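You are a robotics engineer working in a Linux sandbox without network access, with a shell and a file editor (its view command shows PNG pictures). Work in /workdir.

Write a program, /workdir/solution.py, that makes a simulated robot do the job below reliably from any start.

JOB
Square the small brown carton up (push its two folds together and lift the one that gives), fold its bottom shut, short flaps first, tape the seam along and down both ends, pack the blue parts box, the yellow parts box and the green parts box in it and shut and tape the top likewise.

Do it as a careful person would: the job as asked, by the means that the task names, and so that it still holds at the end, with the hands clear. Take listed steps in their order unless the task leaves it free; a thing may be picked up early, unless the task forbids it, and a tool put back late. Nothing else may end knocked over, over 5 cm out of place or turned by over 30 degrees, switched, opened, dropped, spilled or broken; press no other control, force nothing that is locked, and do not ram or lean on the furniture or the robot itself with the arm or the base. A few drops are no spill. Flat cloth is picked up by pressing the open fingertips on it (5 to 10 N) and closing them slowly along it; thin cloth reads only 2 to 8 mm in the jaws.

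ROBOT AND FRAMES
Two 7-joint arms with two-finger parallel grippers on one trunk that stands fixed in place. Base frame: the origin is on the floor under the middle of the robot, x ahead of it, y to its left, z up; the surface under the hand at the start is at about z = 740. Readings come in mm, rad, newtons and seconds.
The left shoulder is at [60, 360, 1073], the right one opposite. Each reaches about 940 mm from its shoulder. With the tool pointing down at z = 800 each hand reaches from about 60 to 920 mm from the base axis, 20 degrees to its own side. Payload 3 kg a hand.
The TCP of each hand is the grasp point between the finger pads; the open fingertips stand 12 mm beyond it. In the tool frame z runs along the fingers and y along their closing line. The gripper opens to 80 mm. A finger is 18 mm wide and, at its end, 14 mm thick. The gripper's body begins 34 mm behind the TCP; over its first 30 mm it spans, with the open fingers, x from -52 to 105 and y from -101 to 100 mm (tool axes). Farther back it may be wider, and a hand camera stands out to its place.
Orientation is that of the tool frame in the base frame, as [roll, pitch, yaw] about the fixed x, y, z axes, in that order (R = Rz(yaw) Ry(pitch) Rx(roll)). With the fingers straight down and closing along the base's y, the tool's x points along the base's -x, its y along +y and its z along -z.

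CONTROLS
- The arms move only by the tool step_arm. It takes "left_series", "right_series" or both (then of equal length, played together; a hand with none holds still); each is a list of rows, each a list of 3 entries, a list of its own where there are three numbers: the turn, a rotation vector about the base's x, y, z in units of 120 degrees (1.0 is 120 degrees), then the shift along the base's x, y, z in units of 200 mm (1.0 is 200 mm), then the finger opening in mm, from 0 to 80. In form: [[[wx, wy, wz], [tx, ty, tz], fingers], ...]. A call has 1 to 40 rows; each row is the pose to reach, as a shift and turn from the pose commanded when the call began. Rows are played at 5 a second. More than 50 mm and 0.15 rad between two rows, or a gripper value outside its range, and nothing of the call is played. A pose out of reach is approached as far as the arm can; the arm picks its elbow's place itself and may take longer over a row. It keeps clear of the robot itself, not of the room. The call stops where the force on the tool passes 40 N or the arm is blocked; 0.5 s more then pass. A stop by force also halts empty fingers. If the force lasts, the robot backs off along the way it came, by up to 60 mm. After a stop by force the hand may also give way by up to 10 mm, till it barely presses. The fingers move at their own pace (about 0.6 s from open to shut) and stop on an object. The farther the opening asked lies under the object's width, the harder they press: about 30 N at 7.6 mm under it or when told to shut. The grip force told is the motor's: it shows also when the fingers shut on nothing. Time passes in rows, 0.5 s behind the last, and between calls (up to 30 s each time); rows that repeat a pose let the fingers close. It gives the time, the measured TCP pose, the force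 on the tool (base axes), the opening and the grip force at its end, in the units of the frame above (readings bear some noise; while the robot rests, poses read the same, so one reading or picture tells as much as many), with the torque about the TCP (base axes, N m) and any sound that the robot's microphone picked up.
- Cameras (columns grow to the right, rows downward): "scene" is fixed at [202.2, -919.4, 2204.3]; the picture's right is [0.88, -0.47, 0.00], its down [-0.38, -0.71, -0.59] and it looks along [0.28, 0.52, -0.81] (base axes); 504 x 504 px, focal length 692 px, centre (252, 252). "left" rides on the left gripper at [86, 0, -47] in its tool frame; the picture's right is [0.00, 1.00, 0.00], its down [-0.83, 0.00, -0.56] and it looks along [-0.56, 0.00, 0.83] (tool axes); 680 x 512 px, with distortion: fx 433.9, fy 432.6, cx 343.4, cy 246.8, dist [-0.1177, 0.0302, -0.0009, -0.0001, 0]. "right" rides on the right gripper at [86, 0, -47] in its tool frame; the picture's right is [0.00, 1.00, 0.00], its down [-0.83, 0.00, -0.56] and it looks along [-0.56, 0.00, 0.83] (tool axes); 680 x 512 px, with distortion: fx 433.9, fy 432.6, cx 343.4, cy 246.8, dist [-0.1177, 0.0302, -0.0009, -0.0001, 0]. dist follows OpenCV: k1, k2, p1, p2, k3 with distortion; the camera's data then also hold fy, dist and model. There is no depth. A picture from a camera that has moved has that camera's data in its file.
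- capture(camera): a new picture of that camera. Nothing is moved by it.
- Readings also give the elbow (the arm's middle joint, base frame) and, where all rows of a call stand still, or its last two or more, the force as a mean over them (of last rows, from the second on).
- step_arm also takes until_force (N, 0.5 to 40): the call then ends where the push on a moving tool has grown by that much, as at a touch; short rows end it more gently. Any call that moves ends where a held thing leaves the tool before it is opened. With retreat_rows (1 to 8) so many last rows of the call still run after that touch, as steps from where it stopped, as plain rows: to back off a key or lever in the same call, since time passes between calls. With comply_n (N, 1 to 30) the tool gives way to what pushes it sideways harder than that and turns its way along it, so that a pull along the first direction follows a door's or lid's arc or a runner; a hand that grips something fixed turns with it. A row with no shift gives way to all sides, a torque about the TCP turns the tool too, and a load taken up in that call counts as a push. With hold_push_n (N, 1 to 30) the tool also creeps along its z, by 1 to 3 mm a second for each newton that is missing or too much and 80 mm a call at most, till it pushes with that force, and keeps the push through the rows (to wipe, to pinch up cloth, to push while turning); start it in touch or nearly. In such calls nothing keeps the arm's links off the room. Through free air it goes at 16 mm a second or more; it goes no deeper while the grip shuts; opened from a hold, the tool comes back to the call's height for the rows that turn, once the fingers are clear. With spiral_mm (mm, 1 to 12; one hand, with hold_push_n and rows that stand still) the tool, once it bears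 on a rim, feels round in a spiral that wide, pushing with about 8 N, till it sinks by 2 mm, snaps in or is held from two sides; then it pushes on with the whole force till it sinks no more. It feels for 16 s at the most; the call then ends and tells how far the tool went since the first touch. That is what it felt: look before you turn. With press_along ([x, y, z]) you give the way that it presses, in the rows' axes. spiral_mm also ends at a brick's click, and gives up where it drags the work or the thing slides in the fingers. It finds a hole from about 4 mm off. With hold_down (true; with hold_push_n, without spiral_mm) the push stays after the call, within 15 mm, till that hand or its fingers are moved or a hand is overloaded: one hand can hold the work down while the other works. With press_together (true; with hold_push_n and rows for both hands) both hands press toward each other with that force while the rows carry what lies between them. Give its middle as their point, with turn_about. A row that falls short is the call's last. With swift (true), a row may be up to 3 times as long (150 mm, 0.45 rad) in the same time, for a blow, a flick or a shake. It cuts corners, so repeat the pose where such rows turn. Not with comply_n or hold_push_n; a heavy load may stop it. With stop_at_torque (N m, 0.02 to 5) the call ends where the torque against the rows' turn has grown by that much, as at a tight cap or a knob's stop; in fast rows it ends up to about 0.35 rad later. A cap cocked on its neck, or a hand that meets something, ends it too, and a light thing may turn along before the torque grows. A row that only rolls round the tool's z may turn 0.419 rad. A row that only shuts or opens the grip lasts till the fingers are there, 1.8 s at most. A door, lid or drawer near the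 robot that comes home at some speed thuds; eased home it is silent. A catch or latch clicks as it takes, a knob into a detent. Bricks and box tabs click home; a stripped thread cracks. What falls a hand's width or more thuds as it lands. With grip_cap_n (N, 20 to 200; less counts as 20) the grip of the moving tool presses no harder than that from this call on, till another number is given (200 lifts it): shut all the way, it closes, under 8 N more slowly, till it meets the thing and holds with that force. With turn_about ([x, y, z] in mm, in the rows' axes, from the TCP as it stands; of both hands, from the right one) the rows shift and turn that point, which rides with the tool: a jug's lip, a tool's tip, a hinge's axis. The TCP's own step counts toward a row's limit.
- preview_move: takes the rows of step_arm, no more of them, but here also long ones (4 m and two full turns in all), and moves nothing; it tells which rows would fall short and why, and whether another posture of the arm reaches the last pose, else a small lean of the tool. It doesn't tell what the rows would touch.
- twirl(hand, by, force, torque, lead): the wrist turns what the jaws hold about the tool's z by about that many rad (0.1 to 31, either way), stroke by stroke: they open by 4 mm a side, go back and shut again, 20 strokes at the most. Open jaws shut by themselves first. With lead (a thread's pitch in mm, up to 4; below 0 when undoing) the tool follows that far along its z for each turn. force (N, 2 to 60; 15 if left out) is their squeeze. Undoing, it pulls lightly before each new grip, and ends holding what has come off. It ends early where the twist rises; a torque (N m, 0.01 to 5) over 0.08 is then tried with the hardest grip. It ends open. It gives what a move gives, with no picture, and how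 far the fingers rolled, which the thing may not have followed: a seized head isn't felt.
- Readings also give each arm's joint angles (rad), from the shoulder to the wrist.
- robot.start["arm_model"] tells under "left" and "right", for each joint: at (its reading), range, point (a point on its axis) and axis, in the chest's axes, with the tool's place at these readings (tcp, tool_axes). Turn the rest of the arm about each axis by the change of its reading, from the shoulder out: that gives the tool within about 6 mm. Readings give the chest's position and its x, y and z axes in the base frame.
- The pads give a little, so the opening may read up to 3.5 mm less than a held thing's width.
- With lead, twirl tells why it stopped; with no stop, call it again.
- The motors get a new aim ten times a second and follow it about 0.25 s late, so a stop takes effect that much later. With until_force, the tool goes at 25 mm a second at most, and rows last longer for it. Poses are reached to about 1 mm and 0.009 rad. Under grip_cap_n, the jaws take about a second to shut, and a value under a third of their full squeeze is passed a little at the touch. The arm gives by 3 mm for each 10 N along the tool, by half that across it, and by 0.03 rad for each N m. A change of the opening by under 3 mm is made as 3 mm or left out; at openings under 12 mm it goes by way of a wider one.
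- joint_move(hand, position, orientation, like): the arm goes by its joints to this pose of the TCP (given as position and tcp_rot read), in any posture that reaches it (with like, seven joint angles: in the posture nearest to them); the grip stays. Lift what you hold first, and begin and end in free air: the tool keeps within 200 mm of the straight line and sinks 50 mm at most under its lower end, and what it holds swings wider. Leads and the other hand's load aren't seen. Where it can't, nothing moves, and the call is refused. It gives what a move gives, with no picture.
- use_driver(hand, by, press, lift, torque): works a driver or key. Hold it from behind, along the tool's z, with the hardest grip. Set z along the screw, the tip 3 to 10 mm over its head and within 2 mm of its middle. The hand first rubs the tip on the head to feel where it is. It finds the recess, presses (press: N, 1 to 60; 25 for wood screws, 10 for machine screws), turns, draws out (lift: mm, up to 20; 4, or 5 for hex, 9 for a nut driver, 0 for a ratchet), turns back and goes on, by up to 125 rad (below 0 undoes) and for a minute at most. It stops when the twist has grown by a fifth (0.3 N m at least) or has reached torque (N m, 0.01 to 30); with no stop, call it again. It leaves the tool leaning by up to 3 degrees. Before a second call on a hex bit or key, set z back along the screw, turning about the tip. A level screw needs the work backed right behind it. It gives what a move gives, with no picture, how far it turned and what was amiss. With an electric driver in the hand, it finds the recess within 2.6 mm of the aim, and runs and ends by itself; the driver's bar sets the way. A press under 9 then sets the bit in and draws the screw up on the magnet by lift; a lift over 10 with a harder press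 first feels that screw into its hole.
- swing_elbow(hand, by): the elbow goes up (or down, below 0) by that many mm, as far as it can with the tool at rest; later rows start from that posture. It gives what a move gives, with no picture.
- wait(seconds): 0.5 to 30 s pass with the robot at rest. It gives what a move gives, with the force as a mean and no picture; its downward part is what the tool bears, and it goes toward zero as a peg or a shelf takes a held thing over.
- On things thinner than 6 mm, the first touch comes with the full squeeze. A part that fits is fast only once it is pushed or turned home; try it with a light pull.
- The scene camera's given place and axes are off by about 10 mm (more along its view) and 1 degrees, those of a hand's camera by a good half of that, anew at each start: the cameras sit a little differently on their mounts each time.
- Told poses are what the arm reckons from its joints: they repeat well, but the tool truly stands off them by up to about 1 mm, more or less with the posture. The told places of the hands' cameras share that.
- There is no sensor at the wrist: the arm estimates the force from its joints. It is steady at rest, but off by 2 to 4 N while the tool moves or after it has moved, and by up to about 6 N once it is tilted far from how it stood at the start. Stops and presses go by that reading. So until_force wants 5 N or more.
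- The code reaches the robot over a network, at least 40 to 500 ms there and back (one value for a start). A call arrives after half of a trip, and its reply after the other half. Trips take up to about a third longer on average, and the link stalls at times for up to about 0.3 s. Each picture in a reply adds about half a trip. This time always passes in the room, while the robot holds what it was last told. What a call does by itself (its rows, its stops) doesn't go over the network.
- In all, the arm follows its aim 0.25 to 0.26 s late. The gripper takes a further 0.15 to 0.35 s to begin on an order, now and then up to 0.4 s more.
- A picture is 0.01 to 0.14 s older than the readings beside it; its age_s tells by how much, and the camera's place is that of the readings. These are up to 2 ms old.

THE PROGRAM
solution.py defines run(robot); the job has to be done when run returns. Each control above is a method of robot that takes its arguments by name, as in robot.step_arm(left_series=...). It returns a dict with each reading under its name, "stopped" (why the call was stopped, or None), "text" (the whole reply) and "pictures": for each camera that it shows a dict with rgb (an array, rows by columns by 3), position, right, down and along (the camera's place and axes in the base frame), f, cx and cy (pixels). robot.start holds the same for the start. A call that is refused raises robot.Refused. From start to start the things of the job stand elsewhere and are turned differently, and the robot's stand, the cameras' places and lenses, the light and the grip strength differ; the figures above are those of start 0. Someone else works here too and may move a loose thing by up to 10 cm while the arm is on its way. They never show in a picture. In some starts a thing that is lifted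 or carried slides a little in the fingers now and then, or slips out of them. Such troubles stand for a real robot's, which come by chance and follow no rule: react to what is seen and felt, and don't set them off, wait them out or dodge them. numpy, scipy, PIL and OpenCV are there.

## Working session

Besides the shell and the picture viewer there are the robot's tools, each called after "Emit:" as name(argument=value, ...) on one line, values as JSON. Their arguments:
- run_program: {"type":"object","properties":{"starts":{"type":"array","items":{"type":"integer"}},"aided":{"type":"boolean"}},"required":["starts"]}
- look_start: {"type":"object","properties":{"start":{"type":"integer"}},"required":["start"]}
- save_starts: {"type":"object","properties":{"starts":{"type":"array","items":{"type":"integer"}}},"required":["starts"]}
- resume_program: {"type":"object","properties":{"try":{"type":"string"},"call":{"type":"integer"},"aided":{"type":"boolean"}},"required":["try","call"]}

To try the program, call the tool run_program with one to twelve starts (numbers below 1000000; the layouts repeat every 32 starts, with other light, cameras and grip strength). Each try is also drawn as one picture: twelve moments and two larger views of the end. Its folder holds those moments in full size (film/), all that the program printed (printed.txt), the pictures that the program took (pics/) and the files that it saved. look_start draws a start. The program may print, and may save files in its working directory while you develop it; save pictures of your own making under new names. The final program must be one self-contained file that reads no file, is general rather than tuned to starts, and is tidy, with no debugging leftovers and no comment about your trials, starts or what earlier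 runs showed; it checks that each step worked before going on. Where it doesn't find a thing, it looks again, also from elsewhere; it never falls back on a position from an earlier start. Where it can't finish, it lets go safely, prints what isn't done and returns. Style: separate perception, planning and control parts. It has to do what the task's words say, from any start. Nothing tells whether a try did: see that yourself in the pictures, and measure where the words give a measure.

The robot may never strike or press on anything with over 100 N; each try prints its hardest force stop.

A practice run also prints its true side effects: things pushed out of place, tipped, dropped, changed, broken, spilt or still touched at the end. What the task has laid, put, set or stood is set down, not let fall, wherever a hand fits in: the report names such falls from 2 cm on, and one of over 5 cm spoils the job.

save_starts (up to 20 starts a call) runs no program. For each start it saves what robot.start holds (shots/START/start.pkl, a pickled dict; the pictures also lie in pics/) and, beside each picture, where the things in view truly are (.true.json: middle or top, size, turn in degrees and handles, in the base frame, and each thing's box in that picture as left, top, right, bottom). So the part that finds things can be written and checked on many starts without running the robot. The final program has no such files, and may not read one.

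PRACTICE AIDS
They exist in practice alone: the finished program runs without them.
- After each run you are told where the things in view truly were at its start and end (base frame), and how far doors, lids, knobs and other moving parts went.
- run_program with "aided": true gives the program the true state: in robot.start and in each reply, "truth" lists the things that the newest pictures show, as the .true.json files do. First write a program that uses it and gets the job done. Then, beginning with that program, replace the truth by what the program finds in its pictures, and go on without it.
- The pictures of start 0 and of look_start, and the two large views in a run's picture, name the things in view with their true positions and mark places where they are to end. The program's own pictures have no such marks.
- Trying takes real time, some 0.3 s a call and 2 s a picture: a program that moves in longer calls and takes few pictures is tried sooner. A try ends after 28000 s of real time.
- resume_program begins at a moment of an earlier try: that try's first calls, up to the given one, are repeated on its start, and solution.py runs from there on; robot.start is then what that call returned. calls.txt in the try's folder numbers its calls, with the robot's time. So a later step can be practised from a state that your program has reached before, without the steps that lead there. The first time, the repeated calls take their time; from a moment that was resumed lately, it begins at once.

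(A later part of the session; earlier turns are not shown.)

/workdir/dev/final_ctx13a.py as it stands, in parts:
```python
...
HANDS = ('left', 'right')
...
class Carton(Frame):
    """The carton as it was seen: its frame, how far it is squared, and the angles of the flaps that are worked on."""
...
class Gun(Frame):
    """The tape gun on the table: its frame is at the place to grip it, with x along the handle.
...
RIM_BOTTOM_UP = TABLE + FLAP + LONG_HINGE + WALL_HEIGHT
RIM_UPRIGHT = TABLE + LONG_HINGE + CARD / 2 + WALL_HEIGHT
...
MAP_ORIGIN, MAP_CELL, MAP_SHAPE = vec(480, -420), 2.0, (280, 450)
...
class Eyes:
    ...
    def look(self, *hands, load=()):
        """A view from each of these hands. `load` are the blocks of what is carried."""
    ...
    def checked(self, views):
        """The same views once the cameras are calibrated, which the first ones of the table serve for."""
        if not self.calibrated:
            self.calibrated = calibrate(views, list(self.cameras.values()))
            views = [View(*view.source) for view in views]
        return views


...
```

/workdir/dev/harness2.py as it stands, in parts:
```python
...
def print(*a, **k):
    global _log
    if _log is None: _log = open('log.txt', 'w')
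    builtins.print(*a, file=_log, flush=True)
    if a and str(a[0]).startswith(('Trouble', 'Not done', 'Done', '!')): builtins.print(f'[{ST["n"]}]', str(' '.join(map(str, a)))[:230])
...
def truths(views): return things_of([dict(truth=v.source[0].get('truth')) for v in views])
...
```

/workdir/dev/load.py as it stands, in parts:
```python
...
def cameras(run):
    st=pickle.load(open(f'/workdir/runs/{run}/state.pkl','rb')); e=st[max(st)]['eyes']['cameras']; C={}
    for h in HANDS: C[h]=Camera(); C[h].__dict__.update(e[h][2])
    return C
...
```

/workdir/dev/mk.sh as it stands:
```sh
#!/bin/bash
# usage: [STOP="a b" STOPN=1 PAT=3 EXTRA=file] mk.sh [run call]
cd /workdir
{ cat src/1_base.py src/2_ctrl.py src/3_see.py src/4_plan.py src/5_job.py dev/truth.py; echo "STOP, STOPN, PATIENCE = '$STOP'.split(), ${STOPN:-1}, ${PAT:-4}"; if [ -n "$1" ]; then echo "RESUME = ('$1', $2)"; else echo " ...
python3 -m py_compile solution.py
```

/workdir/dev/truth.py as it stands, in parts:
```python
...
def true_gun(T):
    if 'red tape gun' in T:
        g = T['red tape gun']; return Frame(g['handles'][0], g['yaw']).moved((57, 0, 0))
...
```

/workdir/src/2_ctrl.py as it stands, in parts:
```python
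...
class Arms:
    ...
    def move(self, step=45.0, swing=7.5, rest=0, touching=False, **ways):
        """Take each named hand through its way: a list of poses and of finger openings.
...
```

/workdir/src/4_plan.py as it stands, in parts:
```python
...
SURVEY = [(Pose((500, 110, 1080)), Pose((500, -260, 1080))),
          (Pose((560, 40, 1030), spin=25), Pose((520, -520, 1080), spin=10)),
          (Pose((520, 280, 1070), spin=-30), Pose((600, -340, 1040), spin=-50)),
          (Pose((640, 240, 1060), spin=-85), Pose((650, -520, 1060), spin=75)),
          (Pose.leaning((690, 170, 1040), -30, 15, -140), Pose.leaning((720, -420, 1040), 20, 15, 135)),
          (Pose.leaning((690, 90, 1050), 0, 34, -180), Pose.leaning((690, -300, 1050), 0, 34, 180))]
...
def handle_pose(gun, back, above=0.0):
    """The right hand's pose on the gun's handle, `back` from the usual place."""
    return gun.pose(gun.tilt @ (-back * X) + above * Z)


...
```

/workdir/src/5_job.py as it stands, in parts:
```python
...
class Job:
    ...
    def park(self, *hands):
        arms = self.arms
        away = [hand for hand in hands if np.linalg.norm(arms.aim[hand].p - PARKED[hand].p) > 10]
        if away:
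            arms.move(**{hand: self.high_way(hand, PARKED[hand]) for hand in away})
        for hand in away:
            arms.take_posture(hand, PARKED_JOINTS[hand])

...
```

Emit:
run_program(starts=[215,216,217,218,219,220,221,222])

```text
start 215: the program ran to its end; ended at 929 s after 381 calls; force stops 0; side effects: none; picture: runs/082_start215/film.png
truly, at the start (base frame, mm): small brown carton middle [748.0, -238.0, 742.0], turned -96.0 degrees; blue parts box middle [605.0, 3.0, 760.0], turned 73.0 degrees; small brown carton inside top [704.0, -233.0, 828.0], turned -96.0 degrees; yellow parts box middle [648.0, 132.0, 760.0], turned -5.0 degrees; green parts box middle [781.0, 12.0, 760.0], turned -81.0 degrees; red button middle [640.0, 280.0, 746.0], turned -90.0 degrees; blue upper shell middle [760.0, 260.0, 750.0], turned 5.0 degrees; cream shaft socket middle [633.0, 359.0, 750.0], turned -80.0 degrees; white catch middle [699.0, 365.0, 745.0], turned -105.0 degrees; small brown carton back bottom flap middle [636.0, -396.0, 752.0], turned to 0.0 degrees (shut 90.0, open 0.0); yellow lock block middle [620.0, 455.0, 748.0], turned -70.0 degrees; steel spring middle [695.0, 445.0, 744.0], turned -90.0 degrees; small brown carton front bottom flap middle [655.0, -228.0, 742.0], turned to 0.0 degrees (shut 90.0, open 0.0); small brown carton back wall middle [730.0, -407.0, 752.0], turned to 178.0 degrees (shut 90.0, open 0.0); small brown carton left bottom flap middle [663.0, -193.0, 749.0], turned to 0.0 degrees (shut 90.0, open 0.0); small brown carton left wall middle [752.0, -203.0, 749.0], turned to 2.0 degrees (shut 90.0, open 0.0)
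truly, at the end (base frame, mm): small brown carton middle [667.0, -300.0, 792.0], turned 171.0 degrees; small brown carton front top flap middle [674.0, -258.0, 843.0], turned to 90.2 degrees (shut 90.0, open 0.0); blue upper shell middle [760.0, 260.0, 750.0], turned 5.0 degrees
truly, parts that move: small brown carton back bottom flap turns from 90 (shut) to 0 (open) degrees: 0 at the start, -3 to 90.3 on the way, 90 at the end; small brown carton front bottom flap turns from 90 (shut) to 0 (open) degrees: 0 at the start, -3.8 to 90.3 on the way, 90 at the end; small brown carton back wall turns from 90 (shut) to 0 (open) degrees: 178 at the start, 89.6 to 178 on the way, 90.8 at the end; small brown carton left bottom flap turns from 90 (shut) to 0 (open) degrees: 0 at the start, 0 to 116.7 on the way, 89.7 at the end; small brown carton left wall turns from 90 (shut) to 0 (open) degrees: 2 at the start, 2 to 90.4 on the way, 89.2 at the end; small brown carton right bottom flap turns from 90 (shut) to 0 (open) degrees: -0 at the start, -0 to 118.6 on the way, 89.7 at the end; small brown carton right wall turns from 90 (shut) to 0 (open) degrees: 2 at the start, 2 to 90.4 on the way, 89.2 at the end; small brown carton back top flap turns from 90 (shut) to 0 (open) degrees: 0 at the start, -0.3 to 90.3 on the way, 90.3 at the end
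Done.

start 216: the program ran to its end; ended at 949 s after 392 calls; force stops 0; side effects: none; picture: runs/082_start216/film.png
truly, at the start (base frame, mm): small brown carton middle [730.0, -200.0, 742.0], turned -90.0 degrees; blue parts box middle [640.0, 136.0, 760.0], turned -1.0 degrees; small brown carton inside top [685.0, -200.0, 828.0], turned -90.0 degrees; yellow parts box middle [739.0, -2.0, 760.0], turned -27.0 degrees; green parts box middle [879.0, 78.0, 760.0], turned -5.0 degrees; small brown carton back bottom flap middle [636.0, -370.0, 752.0], turned to 0.0 degrees (shut 90.0, open 0.0); small brown carton right bottom flap middle [640.0, -405.0, 745.0], turned to -0.0 degrees (shut 90.0, open 0.0); small brown carton front bottom flap middle [636.0, -200.0, 742.0], turned to 0.0 degrees (shut 90.0, open 0.0); red button middle [640.0, 280.0, 746.0], turned -90.0 degrees; small brown carton left bottom flap middle [640.0, -165.0, 749.0], turned to 0.0 degrees (shut 90.0, open 0.0); blue upper shell middle [760.0, 260.0, 750.0], turned 5.0 degrees; small brown carton back wall middle [730.0, -370.0, 752.0], turned to 178.0 degrees (shut 90.0, open 0.0); small brown carton right wall middle [730.0, -405.0, 745.0], turned to 2.0 degrees (shut 90.0, open 0.0); cream shaft socket middle [633.0, 358.0, 750.0], turned -80.0 degrees; small brown carton left wall middle [730.0, -165.0, 749.0], turned to 2.0 degrees (shut 90.0, open 0.0); white catch middle [699.0, 365.0, 745.0], turned -105.0 degrees
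truly, at the end (base frame, mm): small brown carton middle [670.0, -310.0, 792.0], turned 173.0 degrees; cream shaft socket middle [633.0, 358.0, 750.0], turned -80.0 degrees; yellow lock block middle [620.0, 455.0, 748.0], turned -70.0 degrees; red button middle [640.0, 280.0, 746.0], turned -90.0 degrees; white catch middle [699.0, 365.0, 745.0], turned -105.0 degrees; red tape gun middle [736.0, -565.0, 769.0], turned 20.0 degrees; small brown carton front top flap middle [675.0, -267.0, 843.0], turned to 90.2 degrees (shut 90.0, open 0.0); small brown carton right top flap middle [602.0, -214.0, 839.0], turned to 90.0 degrees (shut 90.0, open 0.0); blue upper shell middle [760.0, 260.0, 750.0], turned 5.0 degrees
truly, parts that move: small brown carton back bottom flap turns from 90 (shut) to 0 (open) degrees: 0 at the start, -3 to 90.3 on the way, 90 at the end; small brown carton right bottom flap turns from 90 (shut) to 0 (open) degrees: -0 at the start, -0.5 to 119.1 on the way, 89.7 at the end; small brown carton front bottom flap turns from 90 (shut) to 0 (open) degrees: 0 at the start, -5.1 to 90.3 on the way, 90 at the end; small brown carton left bottom flap turns from 90 (shut) to 0 (open) degrees: 0 at the start, 0 to 117.3 on the way, 89.7 at the end; small brown carton back wall turns from 90 (shut) to 0 (open) degrees: 178 at the start, 89.8 to 178 on the way, 90.8 at the end; small brown carton right wall turns from 90 (shut) to 0 (open) degrees: 2 at the start, 2 to 90.2 on the way, 89.2 at the end; small brown carton left wall turns from 90 (shut) to 0 (open) degrees: 2 at the start, 2 to 90.2 on the way, 89.2 at the end; small brown carton back top flap turns from 90 (shut) to 0 (open) degrees: 0 at the start, -0.5 to 90.3 on the way, 90.3 at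 the end
Done.

start 217: the program ran to its end; ended at 1140 s after 517 calls; force stops 0; side effects: none; picture: runs/082_start217/film.png
truly, at the start (base frame, mm): small brown carton middle [725.0, -290.0, 742.0], turned -89.0 degrees; blue parts box middle [604.0, 9.0, 760.0], turned 96.0 degrees; small brown carton inside top [680.0, -291.0, 828.0], turned -89.0 degrees; yellow parts box middle [695.0, 5.0, 760.0], turned -69.0 degrees; green parts box middle [788.0, 98.0, 760.0], turned 93.0 degrees; small brown carton left bottom flap middle [634.0, -257.0, 749.0], turned to 0.0 degrees (shut 90.0, open 0.0); small brown carton front bottom flap middle [631.0, -292.0, 742.0], turned to 0.0 degrees (shut 90.0, open 0.0); small brown carton left wall middle [724.0, -255.0, 749.0], turned to 2.0 degrees (shut 90.0, open 0.0); small brown carton back bottom flap middle [635.0, -462.0, 752.0], turned to 0.0 degrees (shut 90.0, open 0.0); red button middle [640.0, 230.0, 746.0], turned -90.0 degrees; small brown carton right bottom flap middle [639.0, -497.0, 745.0], turned to -0.0 degrees (shut 90.0, open 0.0); small brown carton back wall middle [729.0, -460.0, 752.0], turned to 178.0 degrees (shut 90.0, open 0.0); blue upper shell middle [760.0, 210.0, 750.0], turned 5.0 degrees; cream shaft socket middle [633.0, 309.0, 750.0], turned -80.0 degrees; white catch middle [699.0, 315.0, 745.0], turned -105.0 degrees; small brown carton left top flap middle [814.0, -253.0, 749.0], turned to 0.0 degrees (shut 90.0, open 0.0)
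truly, at the end (base frame, mm): small brown carton middle [658.0, -309.0, 792.0], turned 174.0 degrees; yellow lock block middle [620.0, 405.0, 748.0], turned -70.0 degrees; cream shaft socket middle [633.0, 309.0, 750.0], turned -80.0 degrees; red button middle [640.0, 230.0, 746.0], turned -90.0 degrees; white catch middle [699.0, 315.0, 745.0], turned -105.0 degrees; small brown carton front top flap middle [663.0, -266.0, 843.0], turned to 90.2 degrees (shut 90.0, open 0.0); small brown carton right top flap middle [588.0, -213.0, 839.0], turned to 90.0 degrees (shut 90.0, open 0.0)
truly, parts that move: small brown carton left bottom flap turns from 90 (shut) to 0 (open) degrees: 0 at the start, 0 to 117.5 on the way, 89.7 at the end; small brown carton front bottom flap turns from 90 (shut) to 0 (open) degrees: 0 at the start, -4.5 to 90.3 on the way, 90 at the end; small brown carton left wall turns from 90 (shut) to 0 (open) degrees: 2 at the start, 2 to 89.9 on the way, 89.2 at the end; small brown carton back bottom flap turns from 90 (shut) to 0 (open) degrees: 0 at the start, -2.9 to 90.3 on the way, 90 at the end; small brown carton right bottom flap turns from 90 (shut) to 0 (open) degrees: -0 at the start, -0.1 to 117 on the way, 89.7 at the end; small brown carton back wall turns from 90 (shut) to 0 (open) degrees: 178 at the start, 90.1 to 178 on the way, 90.8 at the end; small brown carton left top flap turns from 90 (shut) to 0 (open) degrees: 0 at the start, -0.6 to 117.9 on the way, 90 at the end; small brown carton right wall turns from 90 (shut) to 0 (open) degrees: 2 at the start, 2 to 89.9 on the way, 89.2 at the end
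Trouble in inspect_tape: the tape does not reach down both ends.
Trouble in pack: the yellow parts box is not where it was.
Trouble in pack: the held thing has slipped out.
Done.

start 218: the program ran to its end; ended at 1012 s after 394 calls; force stops 0; side effects: none; picture: runs/082_start218/film.png
truly, at the start (base frame, mm): small brown carton middle [688.0, -115.0, 742.0], turned -96.0 degrees; blue parts box middle [710.0, 249.0, 760.0], turned 31.0 degrees; small brown carton inside top [643.0, -110.0, 828.0], turned -96.0 degrees; yellow parts box middle [729.0, 93.0, 760.0], turned -76.0 degrees; green parts box middle [919.0, 209.0, 760.0], turned 142.0 degrees; red button middle [640.0, 380.0, 746.0], turned -90.0 degrees; cream shaft socket middle [633.0, 458.0, 750.0], turned -80.0 degrees; blue upper shell middle [760.0, 360.0, 750.0], turned 5.0 degrees; white catch middle [699.0, 465.0, 745.0], turned -105.0 degrees; small brown carton front bottom flap middle [594.0, -106.0, 742.0], turned to 0.0 degrees (shut 90.0, open 0.0); small brown carton left bottom flap middle [602.0, -71.0, 749.0], turned to 0.0 degrees (shut 90.0, open 0.0); small brown carton back bottom flap middle [578.0, -275.0, 752.0], turned to 0.0 degrees (shut 90.0, open 0.0); small brown carton left wall middle [691.0, -80.0, 749.0], turned to 2.0 degrees (shut 90.0, open 0.0); small brown carton back wall middle [671.0, -284.0, 752.0], turned to 178.0 degrees (shut 90.0, open 0.0); yellow lock block middle [620.0, 555.0, 748.0], turned -70.0 degrees; steel spring middle [695.0, 545.0, 744.0], turned -90.0 degrees
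truly, at the end (base frame, mm): small brown carton middle [654.0, -296.0, 792.0], turned 168.0 degrees; red button middle [640.0, 380.0, 746.0], turned -90.0 degrees; cream shaft socket middle [633.0, 458.0, 750.0], turned -80.0 degrees; yellow lock block middle [620.0, 555.0, 748.0], turned -70.0 degrees; white catch middle [699.0, 465.0, 745.0], turned -105.0 degrees; blue upper shell middle [760.0, 360.0, 750.0], turned 5.0 degrees; small brown carton front top flap middle [663.0, -254.0, 843.0], turned to 90.2 degrees (shut 90.0, open 0.0)
truly, parts that move: small brown carton front bottom flap turns from 90 (shut) to 0 (open) degrees: 0 at the start, -4.3 to 90.3 on the way, 90 at the end; small brown carton left bottom flap turns from 90 (shut) to 0 (open) degrees: 0 at the start, 0 to 118.2 on the way, 89.7 at the end; small brown carton back bottom flap turns from 90 (shut) to 0 (open) degrees: 0 at the start, -3 to 90.3 on the way, 90 at the end; small brown carton left wall turns from 90 (shut) to 0 (open) degrees: 2 at the start, 2 to 91.2 on the way, 89.2 at the end; small brown carton back wall turns from 90 (shut) to 0 (open) degrees: 178 at the start, 88.8 to 178 on the way, 90.8 at the end; small brown carton back top flap turns from 90 (shut) to 0 (open) degrees: 0 at the start, -0.2 to 90.3 on the way, 90.3 at the end; small brown carton left top flap turns from 90 (shut) to 0 (open) degrees: 0 at the start, -1.1 to 117.5 on the way, 90 at the end; small brown carton front top flap turns from 90 (shut) to 0 (open) degrees: 0 at the start, -4.9 to 90.3 on the way, 90.2 at the end
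Done.

start 219: the program ran to its end; ended at 1038 s after 447 calls; force stops 0; side effects: none; picture: runs/082_start219/film.png
truly, at the start (base frame, mm): small brown carton middle [682.0, -214.0, 742.0], turned -98.0 degrees; blue parts box middle [642.0, 138.0, 760.0], turned -179.0 degrees; small brown carton inside top [638.0, -208.0, 828.0], turned -98.0 degrees; yellow parts box middle [756.0, 23.0, 760.0], turned 97.0 degrees; green parts box middle [809.0, 172.0, 760.0], turned 167.0 degrees; red button middle [640.0, 280.0, 746.0], turned -90.0 degrees; small brown carton front bottom flap middle [589.0, -202.0, 742.0], turned to 0.0 degrees (shut 90.0, open 0.0); small brown carton left bottom flap middle [598.0, -167.0, 749.0], turned to 0.0 degrees (shut 90.0, open 0.0); small brown carton back bottom flap middle [566.0, -370.0, 752.0], turned to 0.0 degrees (shut 90.0, open 0.0); cream shaft socket middle [633.0, 358.0, 750.0], turned -80.0 degrees; small brown carton left wall middle [687.0, -180.0, 749.0], turned to 2.0 degrees (shut 90.0, open 0.0); small brown carton right bottom flap middle [565.0, -405.0, 745.0], turned to -0.0 degrees (shut 90.0, open 0.0); small brown carton back wall middle [659.0, -383.0, 752.0], turned to 178.0 degrees (shut 90.0, open 0.0); blue upper shell middle [760.0, 260.0, 750.0], turned 5.0 degrees; small brown carton right wall middle [654.0, -418.0, 745.0], turned to 2.0 degrees (shut 90.0, open 0.0); white catch middle [699.0, 365.0, 745.0], turned -105.0 degrees
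truly, at the end (base frame, mm): small brown carton middle [668.0, -299.0, 792.0], turned 169.0 degrees; small brown carton front top flap middle [676.0, -257.0, 843.0], turned to 90.2 degrees (shut 90.0, open 0.0)
truly, parts that move: small brown carton front bottom flap turns from 90 (shut) to 0 (open) degrees: 0 at the start, -4 to 90.3 on the way, 90 at the end; small brown carton left bottom flap turns from 90 (shut) to 0 (open) degrees: 0 at the start, 0 to 117.8 on the way, 89.7 at the end; small brown carton back bottom flap turns from 90 (shut) to 0 (open) degrees: 0 at the start, -3 to 90.3 on the way, 90 at the end; small brown carton left wall turns from 90 (shut) to 0 (open) degrees: 2 at the start, 2 to 90.2 on the way, 89.2 at the end; small brown carton right bottom flap turns from 90 (shut) to 0 (open) degrees: -0 at the start, -0.5 to 119.6 on the way, 89.7 at the end; small brown carton back wall turns from 90 (shut) to 0 (open) degrees: 178 at the start, 89.8 to 178 on the way, 90.8 at the end; small brown carton right wall turns from 90 (shut) to 0 (open) degrees: 2 at the start, 2 to 90.2 on the way, 89.2 at the end; small brown carton back top flap turns from 90 (shut) to 0 (open) degrees: 0 at the start, -0.3 to 90.3 on the way, 90.3 at the end
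Trouble in pack: the yellow parts box is not where it was.
Trouble in pack: the yellow parts box is not where it was.
Done.

start 220: the program ran to its end; ended at 898 s after 390 calls; force stops 0; side effects: none; picture: runs/082_start220/film.png
truly, at the start (base frame, mm): small brown carton middle [670.0, -288.0, 742.0], turned -86.0 degrees; blue parts box middle [613.0, -64.0, 760.0], turned 74.0 degrees; small brown carton inside top [626.0, -291.0, 828.0], turned -86.0 degrees; yellow parts box middle [764.0, 8.0, 760.0], turned -84.0 degrees; green parts box middle [865.0, 33.0, 760.0], turned 97.0 degrees; small brown carton back bottom flap middle [587.0, -463.0, 752.0], turned to 0.0 degrees (shut 90.0, open 0.0); small brown carton front bottom flap middle [577.0, -294.0, 742.0], turned to 0.0 degrees (shut 90.0, open 0.0); small brown carton back wall middle [681.0, -457.0, 752.0], turned to 178.0 degrees (shut 90.0, open 0.0); small brown carton left bottom flap middle [578.0, -258.0, 749.0], turned to 0.0 degrees (shut 90.0, open 0.0); small brown carton left wall middle [668.0, -253.0, 749.0], turned to 2.0 degrees (shut 90.0, open 0.0); small brown carton back top flap middle [774.0, -451.0, 752.0], turned to 0.0 degrees (shut 90.0, open 0.0); yellow lock block middle [620.0, 405.0, 748.0], turned -70.0 degrees; small brown carton front top flap middle [764.0, -282.0, 742.0], turned to 0.0 degrees (shut 90.0, open 0.0); small brown carton left top flap middle [758.0, -247.0, 749.0], turned to 0.0 degrees (shut 90.0, open 0.0); red tape gun middle [740.0, -650.0, 769.0], turned 1.0 degrees; steel spring middle [695.0, 395.0, 744.0], turned -90.0 degrees
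truly, at the end (base frame, mm): small brown carton middle [656.0, -308.0, 792.0], turned 174.0 degrees; cream shaft socket middle [633.0, 309.0, 750.0], turned -80.0 degrees; steel spring middle [695.0, 395.0, 744.0], turned -90.0 degrees; white catch middle [699.0, 315.0, 745.0], turned -105.0 degrees; small brown carton front top flap middle [661.0, -265.0, 843.0], turned to 90.2 degrees (shut 90.0, open 0.0); small brown carton right top flap middle [586.0, -213.0, 839.0], turned to 90.0 degrees (shut 90.0, open 0.0)
truly, parts that move: small brown carton back bottom flap turns from 90 (shut) to 0 (open) degrees: 0 at the start, -3 to 90.3 on the way, 90 at the end; small brown carton front bottom flap turns from 90 (shut) to 0 (open) degrees: 0 at the start, -3.8 to 90.3 on the way, 90 at the end; small brown carton back wall turns from 90 (shut) to 0 (open) degrees: 178 at the start, 89.4 to 178 on the way, 90.8 at the end; small brown carton left bottom flap turns from 90 (shut) to 0 (open) degrees: 0 at the start, 0 to 115.9 on the way, 89.7 at the end; small brown carton left wall turns from 90 (shut) to 0 (open) degrees: 2 at the start, 2 to 90.6 on the way, 89.2 at the end; small brown carton back top flap turns from 90 (shut) to 0 (open) degrees: 0 at the start, -0.5 to 90.3 on the way, 90.3 at the end; small brown carton front top flap turns from 90 (shut) to 0 (open) degrees: 0 at the start, -3.6 to 90.3 on the way, 90.2 at the end; small brown carton left top flap turns from 90 (shut) to 0 (open) degrees: 0 at the start, -0.2 to 116.4 on the way, 90 at the end
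Done.

start 221: the program ran to its end; ended at 1119 s after 504 calls; force stops 0; side effects: none; picture: runs/082_start221/film.png
truly, at the start (base frame, mm): small brown carton middle [730.0, -150.0, 742.0], turned -90.0 degrees; blue parts box middle [608.0, 138.0, 760.0], turned -161.0 degrees; small brown carton inside top [685.0, -150.0, 828.0], turned -90.0 degrees; yellow parts box middle [747.0, 131.0, 760.0], turned -110.0 degrees; green parts box middle [893.0, 164.0, 760.0], turned -91.0 degrees; small brown carton left bottom flap middle [640.0, -115.0, 749.0], turned to 0.0 degrees (shut 90.0, open 0.0); small brown carton front bottom flap middle [636.0, -150.0, 742.0], turned to 0.0 degrees (shut 90.0, open 0.0); red button middle [640.0, 330.0, 746.0], turned -90.0 degrees; small brown carton back bottom flap middle [636.0, -320.0, 752.0], turned to 0.0 degrees (shut 90.0, open 0.0); cream shaft socket middle [633.0, 409.0, 750.0], turned -80.0 degrees; small brown carton left wall middle [730.0, -115.0, 749.0], turned to 2.0 degrees (shut 90.0, open 0.0); small brown carton right bottom flap middle [640.0, -355.0, 745.0], turned to -0.0 degrees (shut 90.0, open 0.0); blue upper shell middle [760.0, 310.0, 750.0], turned 5.0 degrees; small brown carton back wall middle [730.0, -320.0, 752.0], turned to 178.0 degrees (shut 90.0, open 0.0); white catch middle [699.0, 415.0, 745.0], turned -105.0 degrees; small brown carton right wall middle [730.0, -355.0, 745.0], turned to 2.0 degrees (shut 90.0, open 0.0)
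truly, at the end (base frame, mm): small brown carton middle [655.0, -303.0, 792.0], turned 171.0 degrees; green parts box middle [672.0, -199.0, 763.0], turned -100.0 degrees; cream shaft socket middle [633.0, 409.0, 750.0], turned -80.0 degrees; red button middle [640.0, 330.0, 746.0], turned -90.0 degrees; yellow lock block middle [620.0, 505.0, 748.0], turned -70.0 degrees; white catch middle [699.0, 415.0, 745.0], turned -105.0 degrees; steel spring middle [695.0, 495.0, 744.0], turned -90.0 degrees; small brown carton front top flap middle [661.0, -269.0, 869.0], turned to 52.6 degrees (shut 90.0, open 0.0); blue upper shell middle [760.0, 310.0, 750.0], turned 5.0 degrees; red tape gun middle [734.0, -656.0, 767.0], turned 29.0 degrees
truly, parts that move: small brown carton left bottom flap turns from 90 (shut) to 0 (open) degrees: 0 at the start, 0 to 116.4 on the way, 89.7 at the end; small brown carton front bottom flap turns from 90 (shut) to 0 (open) degrees: 0 at the start, -3.9 to 90.3 on the way, 90 at the end; small brown carton back bottom flap turns from 90 (shut) to 0 (open) degrees: 0 at the start, -3 to 90.3 on the way, 90 at the end; small brown carton left wall turns from 90 (shut) to 0 (open) degrees: 2 at the start, 2 to 90.1 on the way, 89.3 at the end; small brown carton right bottom flap turns from 90 (shut) to 0 (open) degrees: -0 at the start, -0.4 to 117.5 on the way, 89.7 at the end; small brown carton back wall turns from 90 (shut) to 0 (open) degrees: 178 at the start, 89.9 to 178 on the way, 90.7 at the end; small brown carton right wall turns from 90 (shut) to 0 (open) degrees: 2 at the start, 2 to 90.1 on the way, 89.3 at the end; small brown carton left top flap turns from 90 (shut) to 0 (open) degrees: 0 at the start, -0.5 to 117.7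 on the way, 88 at the end
Trouble in tape_seam: the held thing has slipped out.
Trouble in tape_seam: the held thing has slipped out.
Trouble in look_round: not found: tape gun.
Trouble in look_round: not found: tape gun.
Not done: shutting and taping its top.

start 222: the program ran to its end; ended at 1089 s after 461 calls; force stops 0; side effects: none; picture: runs/082_start222/film.png
truly, at the start (base frame, mm): small brown carton middle [713.0, -246.0, 742.0], turned -101.0 degrees; blue parts box middle [625.0, 8.0, 760.0], turned 70.0 degrees; small brown carton inside top [669.0, -238.0, 828.0], turned -101.0 degrees; yellow parts box middle [743.0, 176.0, 760.0], turned 17.0 degrees; green parts box middle [750.0, -43.0, 760.0], turned 6.0 degrees; small brown carton back bottom flap middle [587.0, -395.0, 752.0], turned to 0.0 degrees (shut 90.0, open 0.0); small brown carton right bottom flap middle [584.0, -430.0, 745.0], turned to -0.0 degrees (shut 90.0, open 0.0); small brown carton front bottom flap middle [621.0, -228.0, 742.0], turned to 0.0 degrees (shut 90.0, open 0.0); red button middle [640.0, 280.0, 746.0], turned -90.0 degrees; small brown carton left bottom flap middle [631.0, -194.0, 749.0], turned to 0.0 degrees (shut 90.0, open 0.0); small brown carton back wall middle [679.0, -413.0, 752.0], turned to 178.0 degrees (shut 90.0, open 0.0); small brown carton right wall middle [672.0, -448.0, 745.0], turned to 2.0 degrees (shut 90.0, open 0.0); blue upper shell middle [760.0, 260.0, 750.0], turned 5.0 degrees; cream shaft socket middle [633.0, 359.0, 750.0], turned -80.0 degrees; small brown carton left wall middle [720.0, -212.0, 749.0], turned to 2.0 degrees (shut 90.0, open 0.0); white catch middle [699.0, 365.0, 745.0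], turned -105.0 degrees
truly, at the end (base frame, mm): small brown carton middle [655.0, -296.0, 792.0], turned 170.0 degrees; red button middle [640.0, 280.0, 746.0], turned -90.0 degrees; white catch middle [699.0, 365.0, 745.0], turned -105.0 degrees; small brown carton front top flap middle [663.0, -254.0, 843.0], turned to 90.2 degrees (shut 90.0, open 0.0); red tape gun middle [732.0, -630.0, 769.0], turned 5.0 degrees; blue upper shell middle [760.0, 260.0, 750.0], turned 5.0 degrees
truly, parts that move: small brown carton back bottom flap turns from 90 (shut) to 0 (open) degrees: 0 at the start, -2.9 to 90.3 on the way, 90 at the end; small brown carton right bottom flap turns from 90 (shut) to 0 (open) degrees: -0 at the start, -0.3 to 118 on the way, 89.7 at the end; small brown carton front bottom flap turns from 90 (shut) to 0 (open) degrees: 0 at the start, -5.8 to 90.3 on the way, 90 at the end; small brown carton left bottom flap turns from 90 (shut) to 0 (open) degrees: 0 at the start, 0 to 116.4 on the way, 89.7 at the end; small brown carton back wall turns from 90 (shut) to 0 (open) degrees: 178 at the start, 89.9 to 178 on the way, 90.8 at the end; small brown carton right wall turns from 90 (shut) to 0 (open) degrees: 2 at the start, 2 to 90.1 on the way, 89.2 at the end; small brown carton left wall turns from 90 (shut) to 0 (open) degrees: 2 at the start, 2 to 90.1 on the way, 89.2 at the end; small brown carton right top flap turns from 90 (shut) to 0 (open) degrees: -0 at the start, -0 to 117.8 on the way, 90 at the end
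Trouble in tape_seam: the held thing has slipped out.
Trouble in pack: the held thing has slipped out.
Done.
```

```bash
cd /workdir && cat dev/pics.py; ls runs/082_start221/pics | tail -130 | head -50 | tr '\n' ' '; echo; grep -n -i -E "left the tool|thud" runs/082_start221/calls.txt | cut -c1-200; sed -n '375,384p' runs/082_start221/calls.txt | cut -c1-160
```

```text
# usage: pics.py run cols scale names...   (montage of a try's own pictures)
import sys,glob,cv2,numpy as np
run,cols,sc=sys.argv[1],int(sys.argv[2]),float(sys.argv[3]); ims=[]
for n in sys.argv[4:]:
    r,n=n.split(':') if ':' in n else (run,n)
    for f in sorted(glob.glob(f'/workdir/runs/{r}*/pics/{int(n):03d}_*.png')):
        im=cv2.resize(cv2.imread(f),(int(680*sc),int(512*sc)),interpolation=cv2.INTER_AREA); cv2.putText(im,f.split('/')[-3][9:]+' '+f.split('/')[-1][:-4],(3,13),0,.45,(0,255,255),1); ims.append(im)
ims+=[ims[0]*0]*(-len(ims)%cols); cv2.imwrite('/tmp/m.png',np.vstack([np.hstack(ims[i:i+cols]) for i in range(0,len(ims),cols)])); print(len(ims),'ok')
450_right.json 450_right.png 452_left.json 452_left.png 453_right.json 453_right.png 455_left.json 455_left.png 456_right.json 456_right.png 458_left.json 458_left.png 459_right.json 459_right.png 461_left.json 461_left.png 462_right.json 462_right.png 464_left.json 464_left.png 465_right.json 465_right.png 467_left.json 467_left.png 468_right.json 468_right.png 470_left.json 470_left.png 471_right.json 471_right.png 474_left.json 474_left.png 475_right.json 475_right.png 477_left.json 477_left.png 478_right.json 478_right.png 480_left.json 480_left.png 481_right.json 481_right.png 483_left.json 483_left.png 484_right.json 484_right.png 486_left.json 486_left.png 487_right.json 487_right.png 
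375 802.0 s capture
376 802.2 s capture
377 806.0 s step_arm
378 808.4 s step_arm
379 808.5 s capture
380 810.0 s step_arm
381 810.1 s capture
382 811.4 s step_arm
383 813.5 s step_arm
384 813.6 s capture
```

View /workdir/runs/082_start221/film.png

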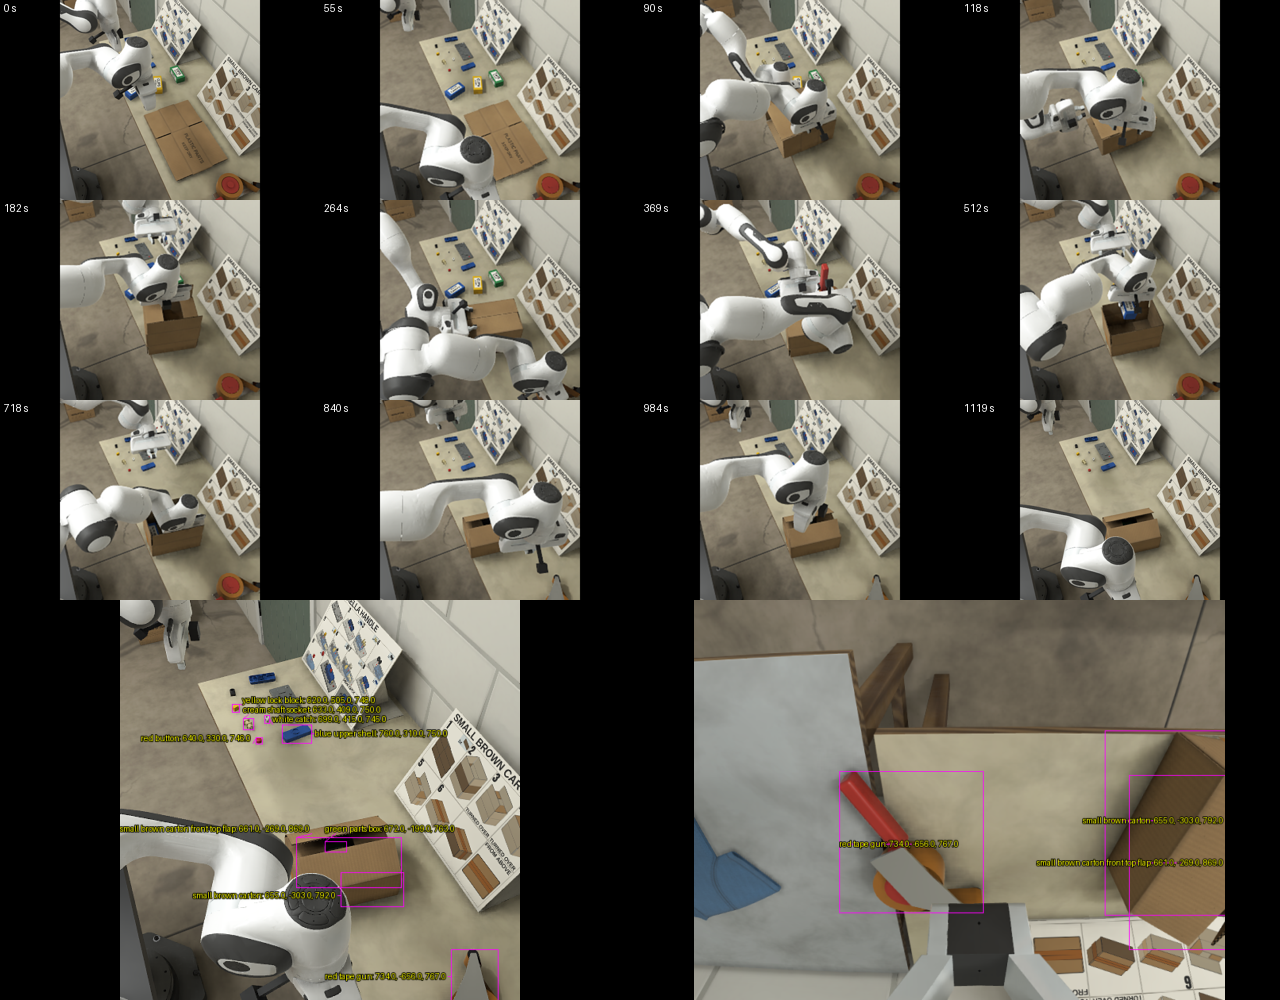

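```bash
cd /workdir && sed -n '384,440p' runs/082_start221/calls.txt | awk '{printf "%s:%s:%s ",$1,$2,substr($4,1,1)}'; echo; ls runs/082_start221/pics | grep -E '^(3[7-9]|4[0-2]).*right.png' | tr '\n' ' '; python3 dev/pics.py 082_start221 3 0.62 379 381 384 387 393 396 399 402 405; sed -n '/^def gun_near/,$p' src/3_see.py
```

```text
384:813.6:c 385:816.3:s 386:817.7:s 387:820.2:s 388:821.6:s 389:827.8:s 390:830.0:s 391:830.0:c 392:830.2:c 393:832.4:s 394:832.5:c 395:832.6:c 396:835.2:s 397:835.3:c 398:835.5:c 399:839.7:s 400:839.8:c 401:839.9:c 402:842.6:s 403:842.6:c 404:842.8:c 405:845.0:s 406:845.1:c 407:845.2:c 408:869.6:s 409:869.7:c 410:869.8:c 411:872.0:s 412:872.1:c 413:872.2:c 414:874.8:s 415:874.9:c 416:875.0:c 417:879.3:s 418:879.3:c 419:879.5:c 420:882.1:s 421:882.2:c 422:882.3:c 423:884.7:s 424:884.8:c 425:884.9:c 426:918.1:s 427:918.2:c 428:918.3:c 429:920.3:s 430:920.4:c 431:920.5:c 432:923.1:s 433:923.2:c 434:923.3:c 435:927.6:s 436:927.8:c 437:927.9:c 438:930.5:s 439:930.6:c 440:930.8:c 
380_right.png 389_right.png 394_right.png 406_right.png 409_right.png 417_right.png 424_right.png 427_right.png 429_right.png 3 ok
def gun_near(views, guess):
    """How well the tape gun fits near a guess, and the gun as it fits best, or None."""
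    stuff, near = 'gun' if guess.edge else 'red', best_views(views, guess.p, 4)
    if not near:
        return 0, None
    model = lambda x, y, yaw: gun_blocks(Gun((x, y), yaw, guess.edge), stuff)
    values = Fitter(model, near, (stuff, 'card'), guess.p, 3.5).search((*guess.p[:2], guess.yaw), (20, 20, 12), 9, 48)
    fitter = Fitter(model, near, (stuff, 'card'), guess.p, 1.5)
    values = fitter.search(values, (2, 2, 1), 8, 36)
    share, length = fitter.agreement(values)
    INFO.append((guess.edge, round(float(share), 2), int(length)))
    fits = length > 180 and share > (0.7 if guess.edge else 0.8)
    return (share, Gun(values, 40 + wrap(values[2] - 40), guess.edge)) if fits else (0, None)


def find_gun(views):
    """The tape gun wherever these views show it, on its plate or on an edge; or None."""
    found, places = [(0, None)], patches(views, 'red', TABLE + 45, 1200)
    for edge, place, yaw, off in itertools.product(GUN_LIES, places, (0, 60, -60, 180, 120, -120), (-50, 75)):
        if off < 0 or not edge:
            found.append(gun_near(views, Gun(place - off * vec(cos(yaw), sin(yaw), 0), yaw, edge)))
            if found[-1][0] > 0.88:
                break
    return max(found, key=lambda entry: entry[0])[1]


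HANDLE_ROWS, HANDLE_BRIM = np.arange(70, 371, 20), -9.0


def handle_widths(view):
    """How many pixels wide the held gun's handle is in some rows of that hand's view."""
    red, middle = cv2.GaussianBlur(view.tint()[..., 0], None, 1.5)[HANDLE_ROWS] > 0.38, view.SIZE[0] // 2
    return sum(np.cumprod(half, 1).sum(1) for half in (red[:, middle:], red[:, middle - 1::-1]))


def gun_sag(view, hand, widths):
    """By what angle and how far the gun has sagged since its handle showed these widths, or None.

    The handle looks wider where it has come nearer to the camera. Right at the lens it tells nothing.
    """
    now = handle_widths(view)
    whole = (now > 60) & (now < 600)
    if whole.sum() < 5:
        return None
    eye = (view.p - hand.p) @ hand.R
    rays = view.rays(np.column_stack([np.full(len(now), view.centre[0]), HANDLE_ROWS])[whole]) @ view.R.T @ hand.R
    brim = eye + rays * (HANDLE_BRIM - eye[2]) / rays[:, 2:] * (widths[whole] / now[whole])[:, None]
    slope, height = np.polyfit(brim[:, 0], brim[:, 2], 1)
    angle, drop = -np.degrees(np.arctan(slope)), height - HANDLE_BRIM
    return (angle, drop) if -4 < angle < 25 and -4 < drop < 20 else None


def map_clutter(views, known):
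    """Which cells of the map are not bare table, leaving out the things whose blocks are known and their shadows."""
    cells = np.dstack([*(MAP_ORIGIN[:, None, None] + MAP_CELL * np.indices(MAP_SHAPE)), np.full(MAP_SHAPE, TABLE)])
    seen, bare, behind = np.zeros((3, *MAP_SHAPE), np.float32)
    for view in views:
        tint, light = cv2.GaussianBlur(view.tint(), None, 1.5), view.shades[..., 0]
        plain = (np.abs(tint) < (0.06, 0.085)).all(2) & (np.abs(light - cv2.GaussianBlur(light, None, 4)) < 0.06)
        covered = cv2.dilate(view.silhouette(known), np.ones((11, 11), np.uint8))
        read = lambda mask: view.read(mask.astype(np.float32), view.project(cells)) > 0.5
        shown = read(view.clear) & (view.depth(cells) > 50) & (view.depth(cells) < 650)
        seen += shown & ~read(covered)
        bare += shown & ~read(covered) & read(plain)
        behind += shown & read(covered)
    taken = (np.where(seen > 0, bare < 0.34 * seen, behind == 0) & (cells[..., 0] > BRINK + 10)).astype(np.uint8)
    for change in (cv2.MORPH_CLOSE, cv2.MORPH_OPEN):
        taken = cv2.morphologyEx(taken, change, np.ones((3, 3), np.uint8))
    labels = cv2.connectedComponents(taken)[1]
    apart = map_distances([hull(corners) for corners in spots_in(known, UNIT_CORNERS)]) > 30
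    return (taken > 0) & np.isin(labels, labels[apart])


class Eyes:
    """Takes pictures with the hands' cameras."""

    def __init__(self, robot, arms):
        self.robot, self.arms = robot, arms
        self.cameras, self.calibrated = {hand: Camera() for hand in HANDS}, False

    def look(self, *hands, load=()):
        """A view from each of these hands. `load` are the blocks of what is carried."""
        views = []
        for hand in hands:
            blocks = [hand_blocks(self.arms.measured(other), self.arms.gap(other), other == hand) for other in HANDS]
            picture = self.robot.capture(camera=hand)['pictures'][hand]
            views.append(View(picture, self.cameras[hand], np.concatenate([*blocks, *load])))
        return views

    def checked(self, views):
        """The same views once the cameras are calibrated, which the first ones of the table serve for."""
        if not self.calibrated:
            self.calibrated = calibrate(views, list(self.cameras.values()))
            views = [View(*view.source) for view in views]
        return views
```

View /tmp/m.png

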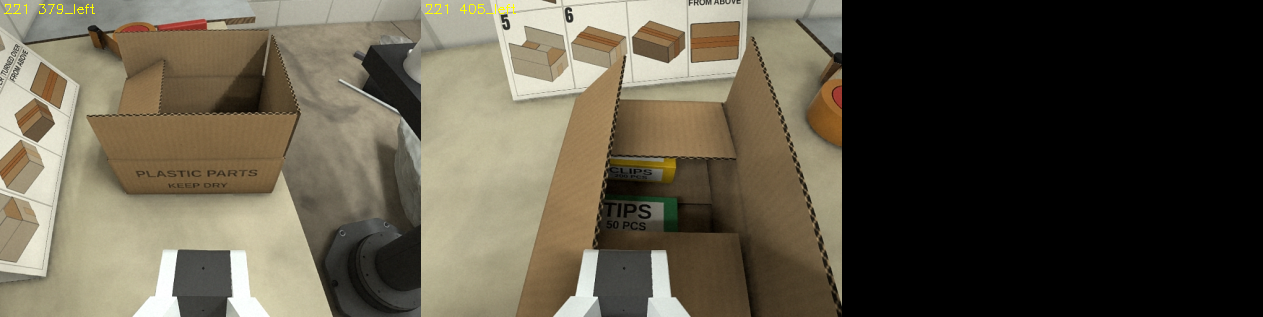

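```bash
cd /workdir && ls runs/082_start221/pics | grep -E '^(4[2-5]).*right.png' | tr '\n' ' '; python3 dev/pics.py 082_start221 3 0.62 427 429 432 438 441 444 447 450 459; cat dev/truth.py | head -40
```

```text
424_right.png 427_right.png 429_right.png 432_right.png 440_right.png 443_right.png 446_right.png 450_right.png 453_right.png 456_right.png 459_right.png 6 ok

import pickle, os, time
np.set_printoptions(precision=1, suppress=True, linewidth=170)
def things_of(views):
    T = {}
    for v in views:
        for x in (v['truth'] if isinstance(v, dict) else v.truth) or []: T[x['name'].replace('small brown carton', 'C').strip()] = x
    return T
def true_front(T):
    if 'C' in T and T['C']['tilt'] < 20: return Frame((*T['C']['centre'][:2], TABLE), T['C']['yaw'] + 90)
    if 'C inside' in T:
        yaw = T['C inside']['yaw'] + 90
        return Frame(vec(*T['C inside']['top'][:2], TABLE) + 45 * vec(cos(yaw), sin(yaw), 0), yaw)
def true_standing(T, guess):
    got = []; ax = []
    for n, x in T.items():
        if 'flap' in n and n.startswith('C '):
            long = 'front' in n or 'back' in n
            got.append((long, guess.local(x['pivot'])))
            if long: ax.append(wrap(heading(np.array(x['axis'])) - guess.yaw - 90, 180))
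    if not got: return None
    yaw = np.mean(ax) if ax else 0.0
    R = turn(yaw * Z)
    c = [p - R @ (np.sign(p[0]) * HALF_WIDTH * X if long else np.sign(p[1]) * HALF_LENGTH * Y) for long, p in got]
    by = {}
    for (long, p), cc in zip(got, c): by[long, np.sign(p[0 if long else 1])] = R.T @ cc
    both = lambda k: [by[k, s] for s in (1, -1) if (k, s) in by]
    L, S = both(True), both(False)
    m = np.mean(L, 0) if len(L) == 2 else np.mean(S, 0) if len(S) == 2 else vec((L or S)[0][0], (S or L)[0][1], 0)
    return guess.moved(R @ vec(m[0], m[1], 0), yaw)
def true_gun(T):
    if 'red tape gun' in T:
        g = T['red tape gun']; return Frame(g['handles'][0], g['yaw']).moved((57, 0, 0))
def flaps_text(T):
    ab = lambda n: ''.join(w[0] for w in n.split()[1:])
    return ' '.join(f"{ab(n)}={x['now']:.0f}" for n, x in sorted(T.items()) if 'now' in x and abs(x['now']) > 0.5 and n != 'C back wall')
def fr(f): return 'None' if f is None else f'{f.p} {f.yaw:.1f}'
```

View /tmp/m.png

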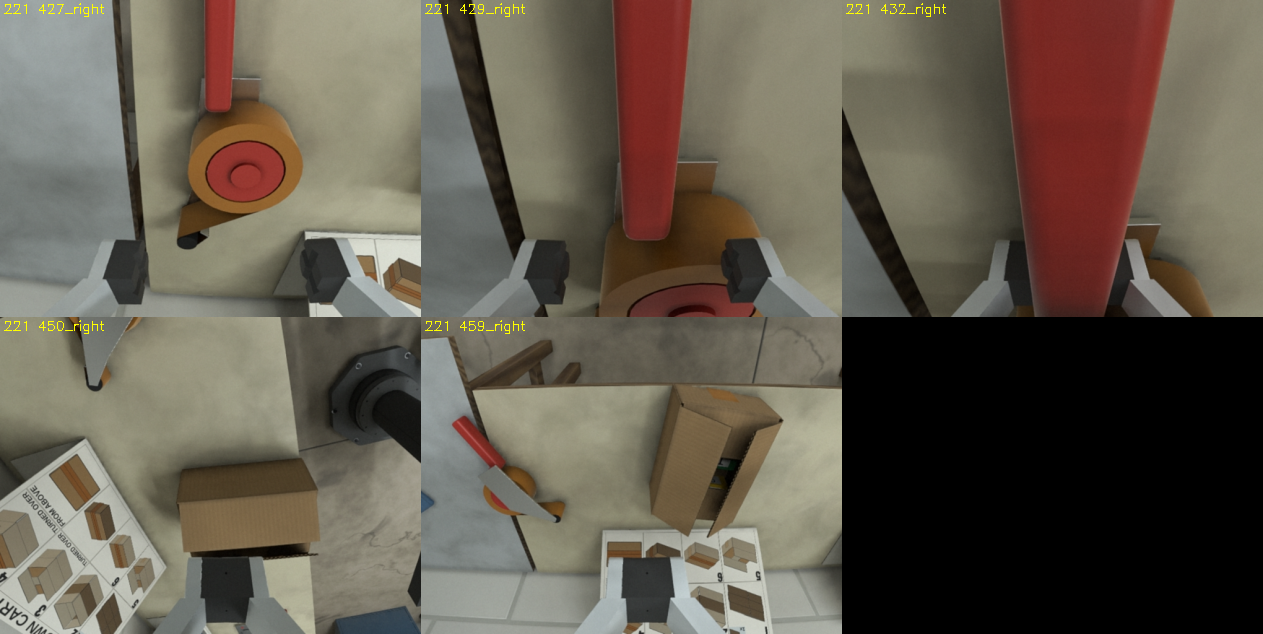

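```bash
cd /workdir && grep -H "! slip" runs/*/log.txt | sed -E 's/runs\/[0-9]+_start//; s/\/log.txt:! slip at//; s/array//g' | sort -n | awk '!s[$1$2$3]++' | cut -c1-130; cat > dev/x7.py <<'E'
def setup(job):
    job.taped = {RIM_BOTTOM_UP}; job.boxes = {}; job.carton = Carton((667, -217, RIM_UPRIGHT), 81, 88, (45, 80, 45, 80))
    job.gun_home = job.gun = Gun((690, -645), 3); job.clutter = np.zeros(MAP_SHAPE, bool)
def experiment(job):
    setup(job); arms = job.arms; views = []
    for left, right in SURVEY:
        arms.move(left=left + 80 * Z, right=right + 80 * Z, rest=1); views += job.eyes.look(*HANDS)
    job.eyes.checked(views); job.park(*HANDS)
    g = truths(views)['red tape gun']; print('!', g)
    gun = Gun(true_gun(truths(views)).p, g['yaw'])
    for above in (170, 45):
        arms.move(right=[60, handle_pose(gun, 45, above)]); job.eyes.look('right')
    job.park(*HANDS)
    pickle.dump({h: c.__dict__ for h, c in job.eyes.cameras.items()}, open('cams.pkl', 'wb'))
E
EXTRA=dev/x7.py dev/mk.sh; cat dev/load.py
```

```text
72 [([ 821., -302., 1059.])] [('lay_tape', 1640), ('tape_seam', 1556)] thud
75 [([706.,  -4., 834.])] [('lift_box', 1782), ('arrange', 1730)] 
75 [([715.,  -6., 833.])] [('lift_box', 1782), ('arrange', 1730)] 
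77 [([675.,   6., 994.])] [('pack', 1811)] thud
77 [([717.,  62., 920.])] [('pack', 1900)] 
94 [([713.,  58., 949.])] [('pack', 1811)] 
100 [([621., 171., 922.])] [('pack', 1811)] 
100 [([742.,  -7., 970.])] [('pack', 1877)] thud
123 [([ 676., -557.,  925.])] [('take_gun', 1681), ('tape_seam', 1623)] thud
123 [([ 772., -616.,  849.])] [('take_gun', 1776), ('tape_seam', 1696)] 
123 [([ 777., -618.,  848.])] [('put_gun', 1698), ('tape_seam', 1625)] 
123 [([636., 137., 871.])] [('pack', 2003)] 
123 [([771., 113., 833.])] [('lift_box', 1872), ('arrange', 1821)] 
140 [([ 717., -594.,  846.])] [('put_gun', 1771), ('tape_seam', 1679)] thud
140 [([629., 159., 871.])] [('pack', 2003)] 
140 [([663.,  -8., 830.])] [('lift_box', 1975), ('arrange', 1924)] 
151 [([640., 132., 880.])] [('pack', 1973)] 
169 [([650.,  20., 902.])] [('pack', 2003)] 
169 [([675.,  22., 970.])] [('pack', 2003)] thud
187 [([ 772., -615.,  850.])] [('take_gun', 1776), ('tape_seam', 1696)] 
187 [([ 774., -614.,  849.])] [('take_gun', 1776), ('tape_seam', 1696)] 
import sys,glob,pickle,os; sys.path.insert(0,'/workdir/dev')
for f in ('1_base','2_ctrl','3_see','4_plan'): exec(compile(open(f'/workdir/src/{f}.py').read(),f,'exec'))
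exec(open('/workdir/dev/truth.py').read())
def load(run, pat='v*'):
    return [(os.path.basename(f)[:-4], pickle.load(open(f,'rb'))) for f in sorted(glob.glob(f'/workdir/runs/{run}/{pat}.pkl'))]
def cameras(run):
    st=pickle.load(open(f'/workdir/runs/{run}/state.pkl','rb')); e=st[max(st)]['eyes']['cameras']; C={}
    for h in HANDS: C[h]=Camera(); C[h].__dict__.update(e[h][2])
    return C
def view(d,C): return View(d['pic'],C[d['cam']],d['way'])
import json
def pic(run, n, hand='right'):
    f=f'/workdir/runs/{run}/pics/{n:03d}_{hand}'; d=json.load(open(f+'.json')); d['rgb']=cv2.imread(f+'.png')[...,::-1].copy(); return d
def hand_of(d):
    Rc=np.column_stack([d['right'],d['down'],d['along']]); Rt=np.column_stack([(0,1,0),unit(vec(-.83,0,-.56)),unit(vec(-.56,0,.83))])
    u,_,v=np.linalg.svd(Rc@Rt.T); R=u@v; return Pose.from_matrix(np.array(d['position'])-R@vec(86,0,-47),R,0)
def raw_view(run,n,hand='right',gap=22,C=None):
    d=pic(run,n,hand); h=hand_of(d); return View(d,C or Camera(),hand_blocks(h,gap,True)),h
```

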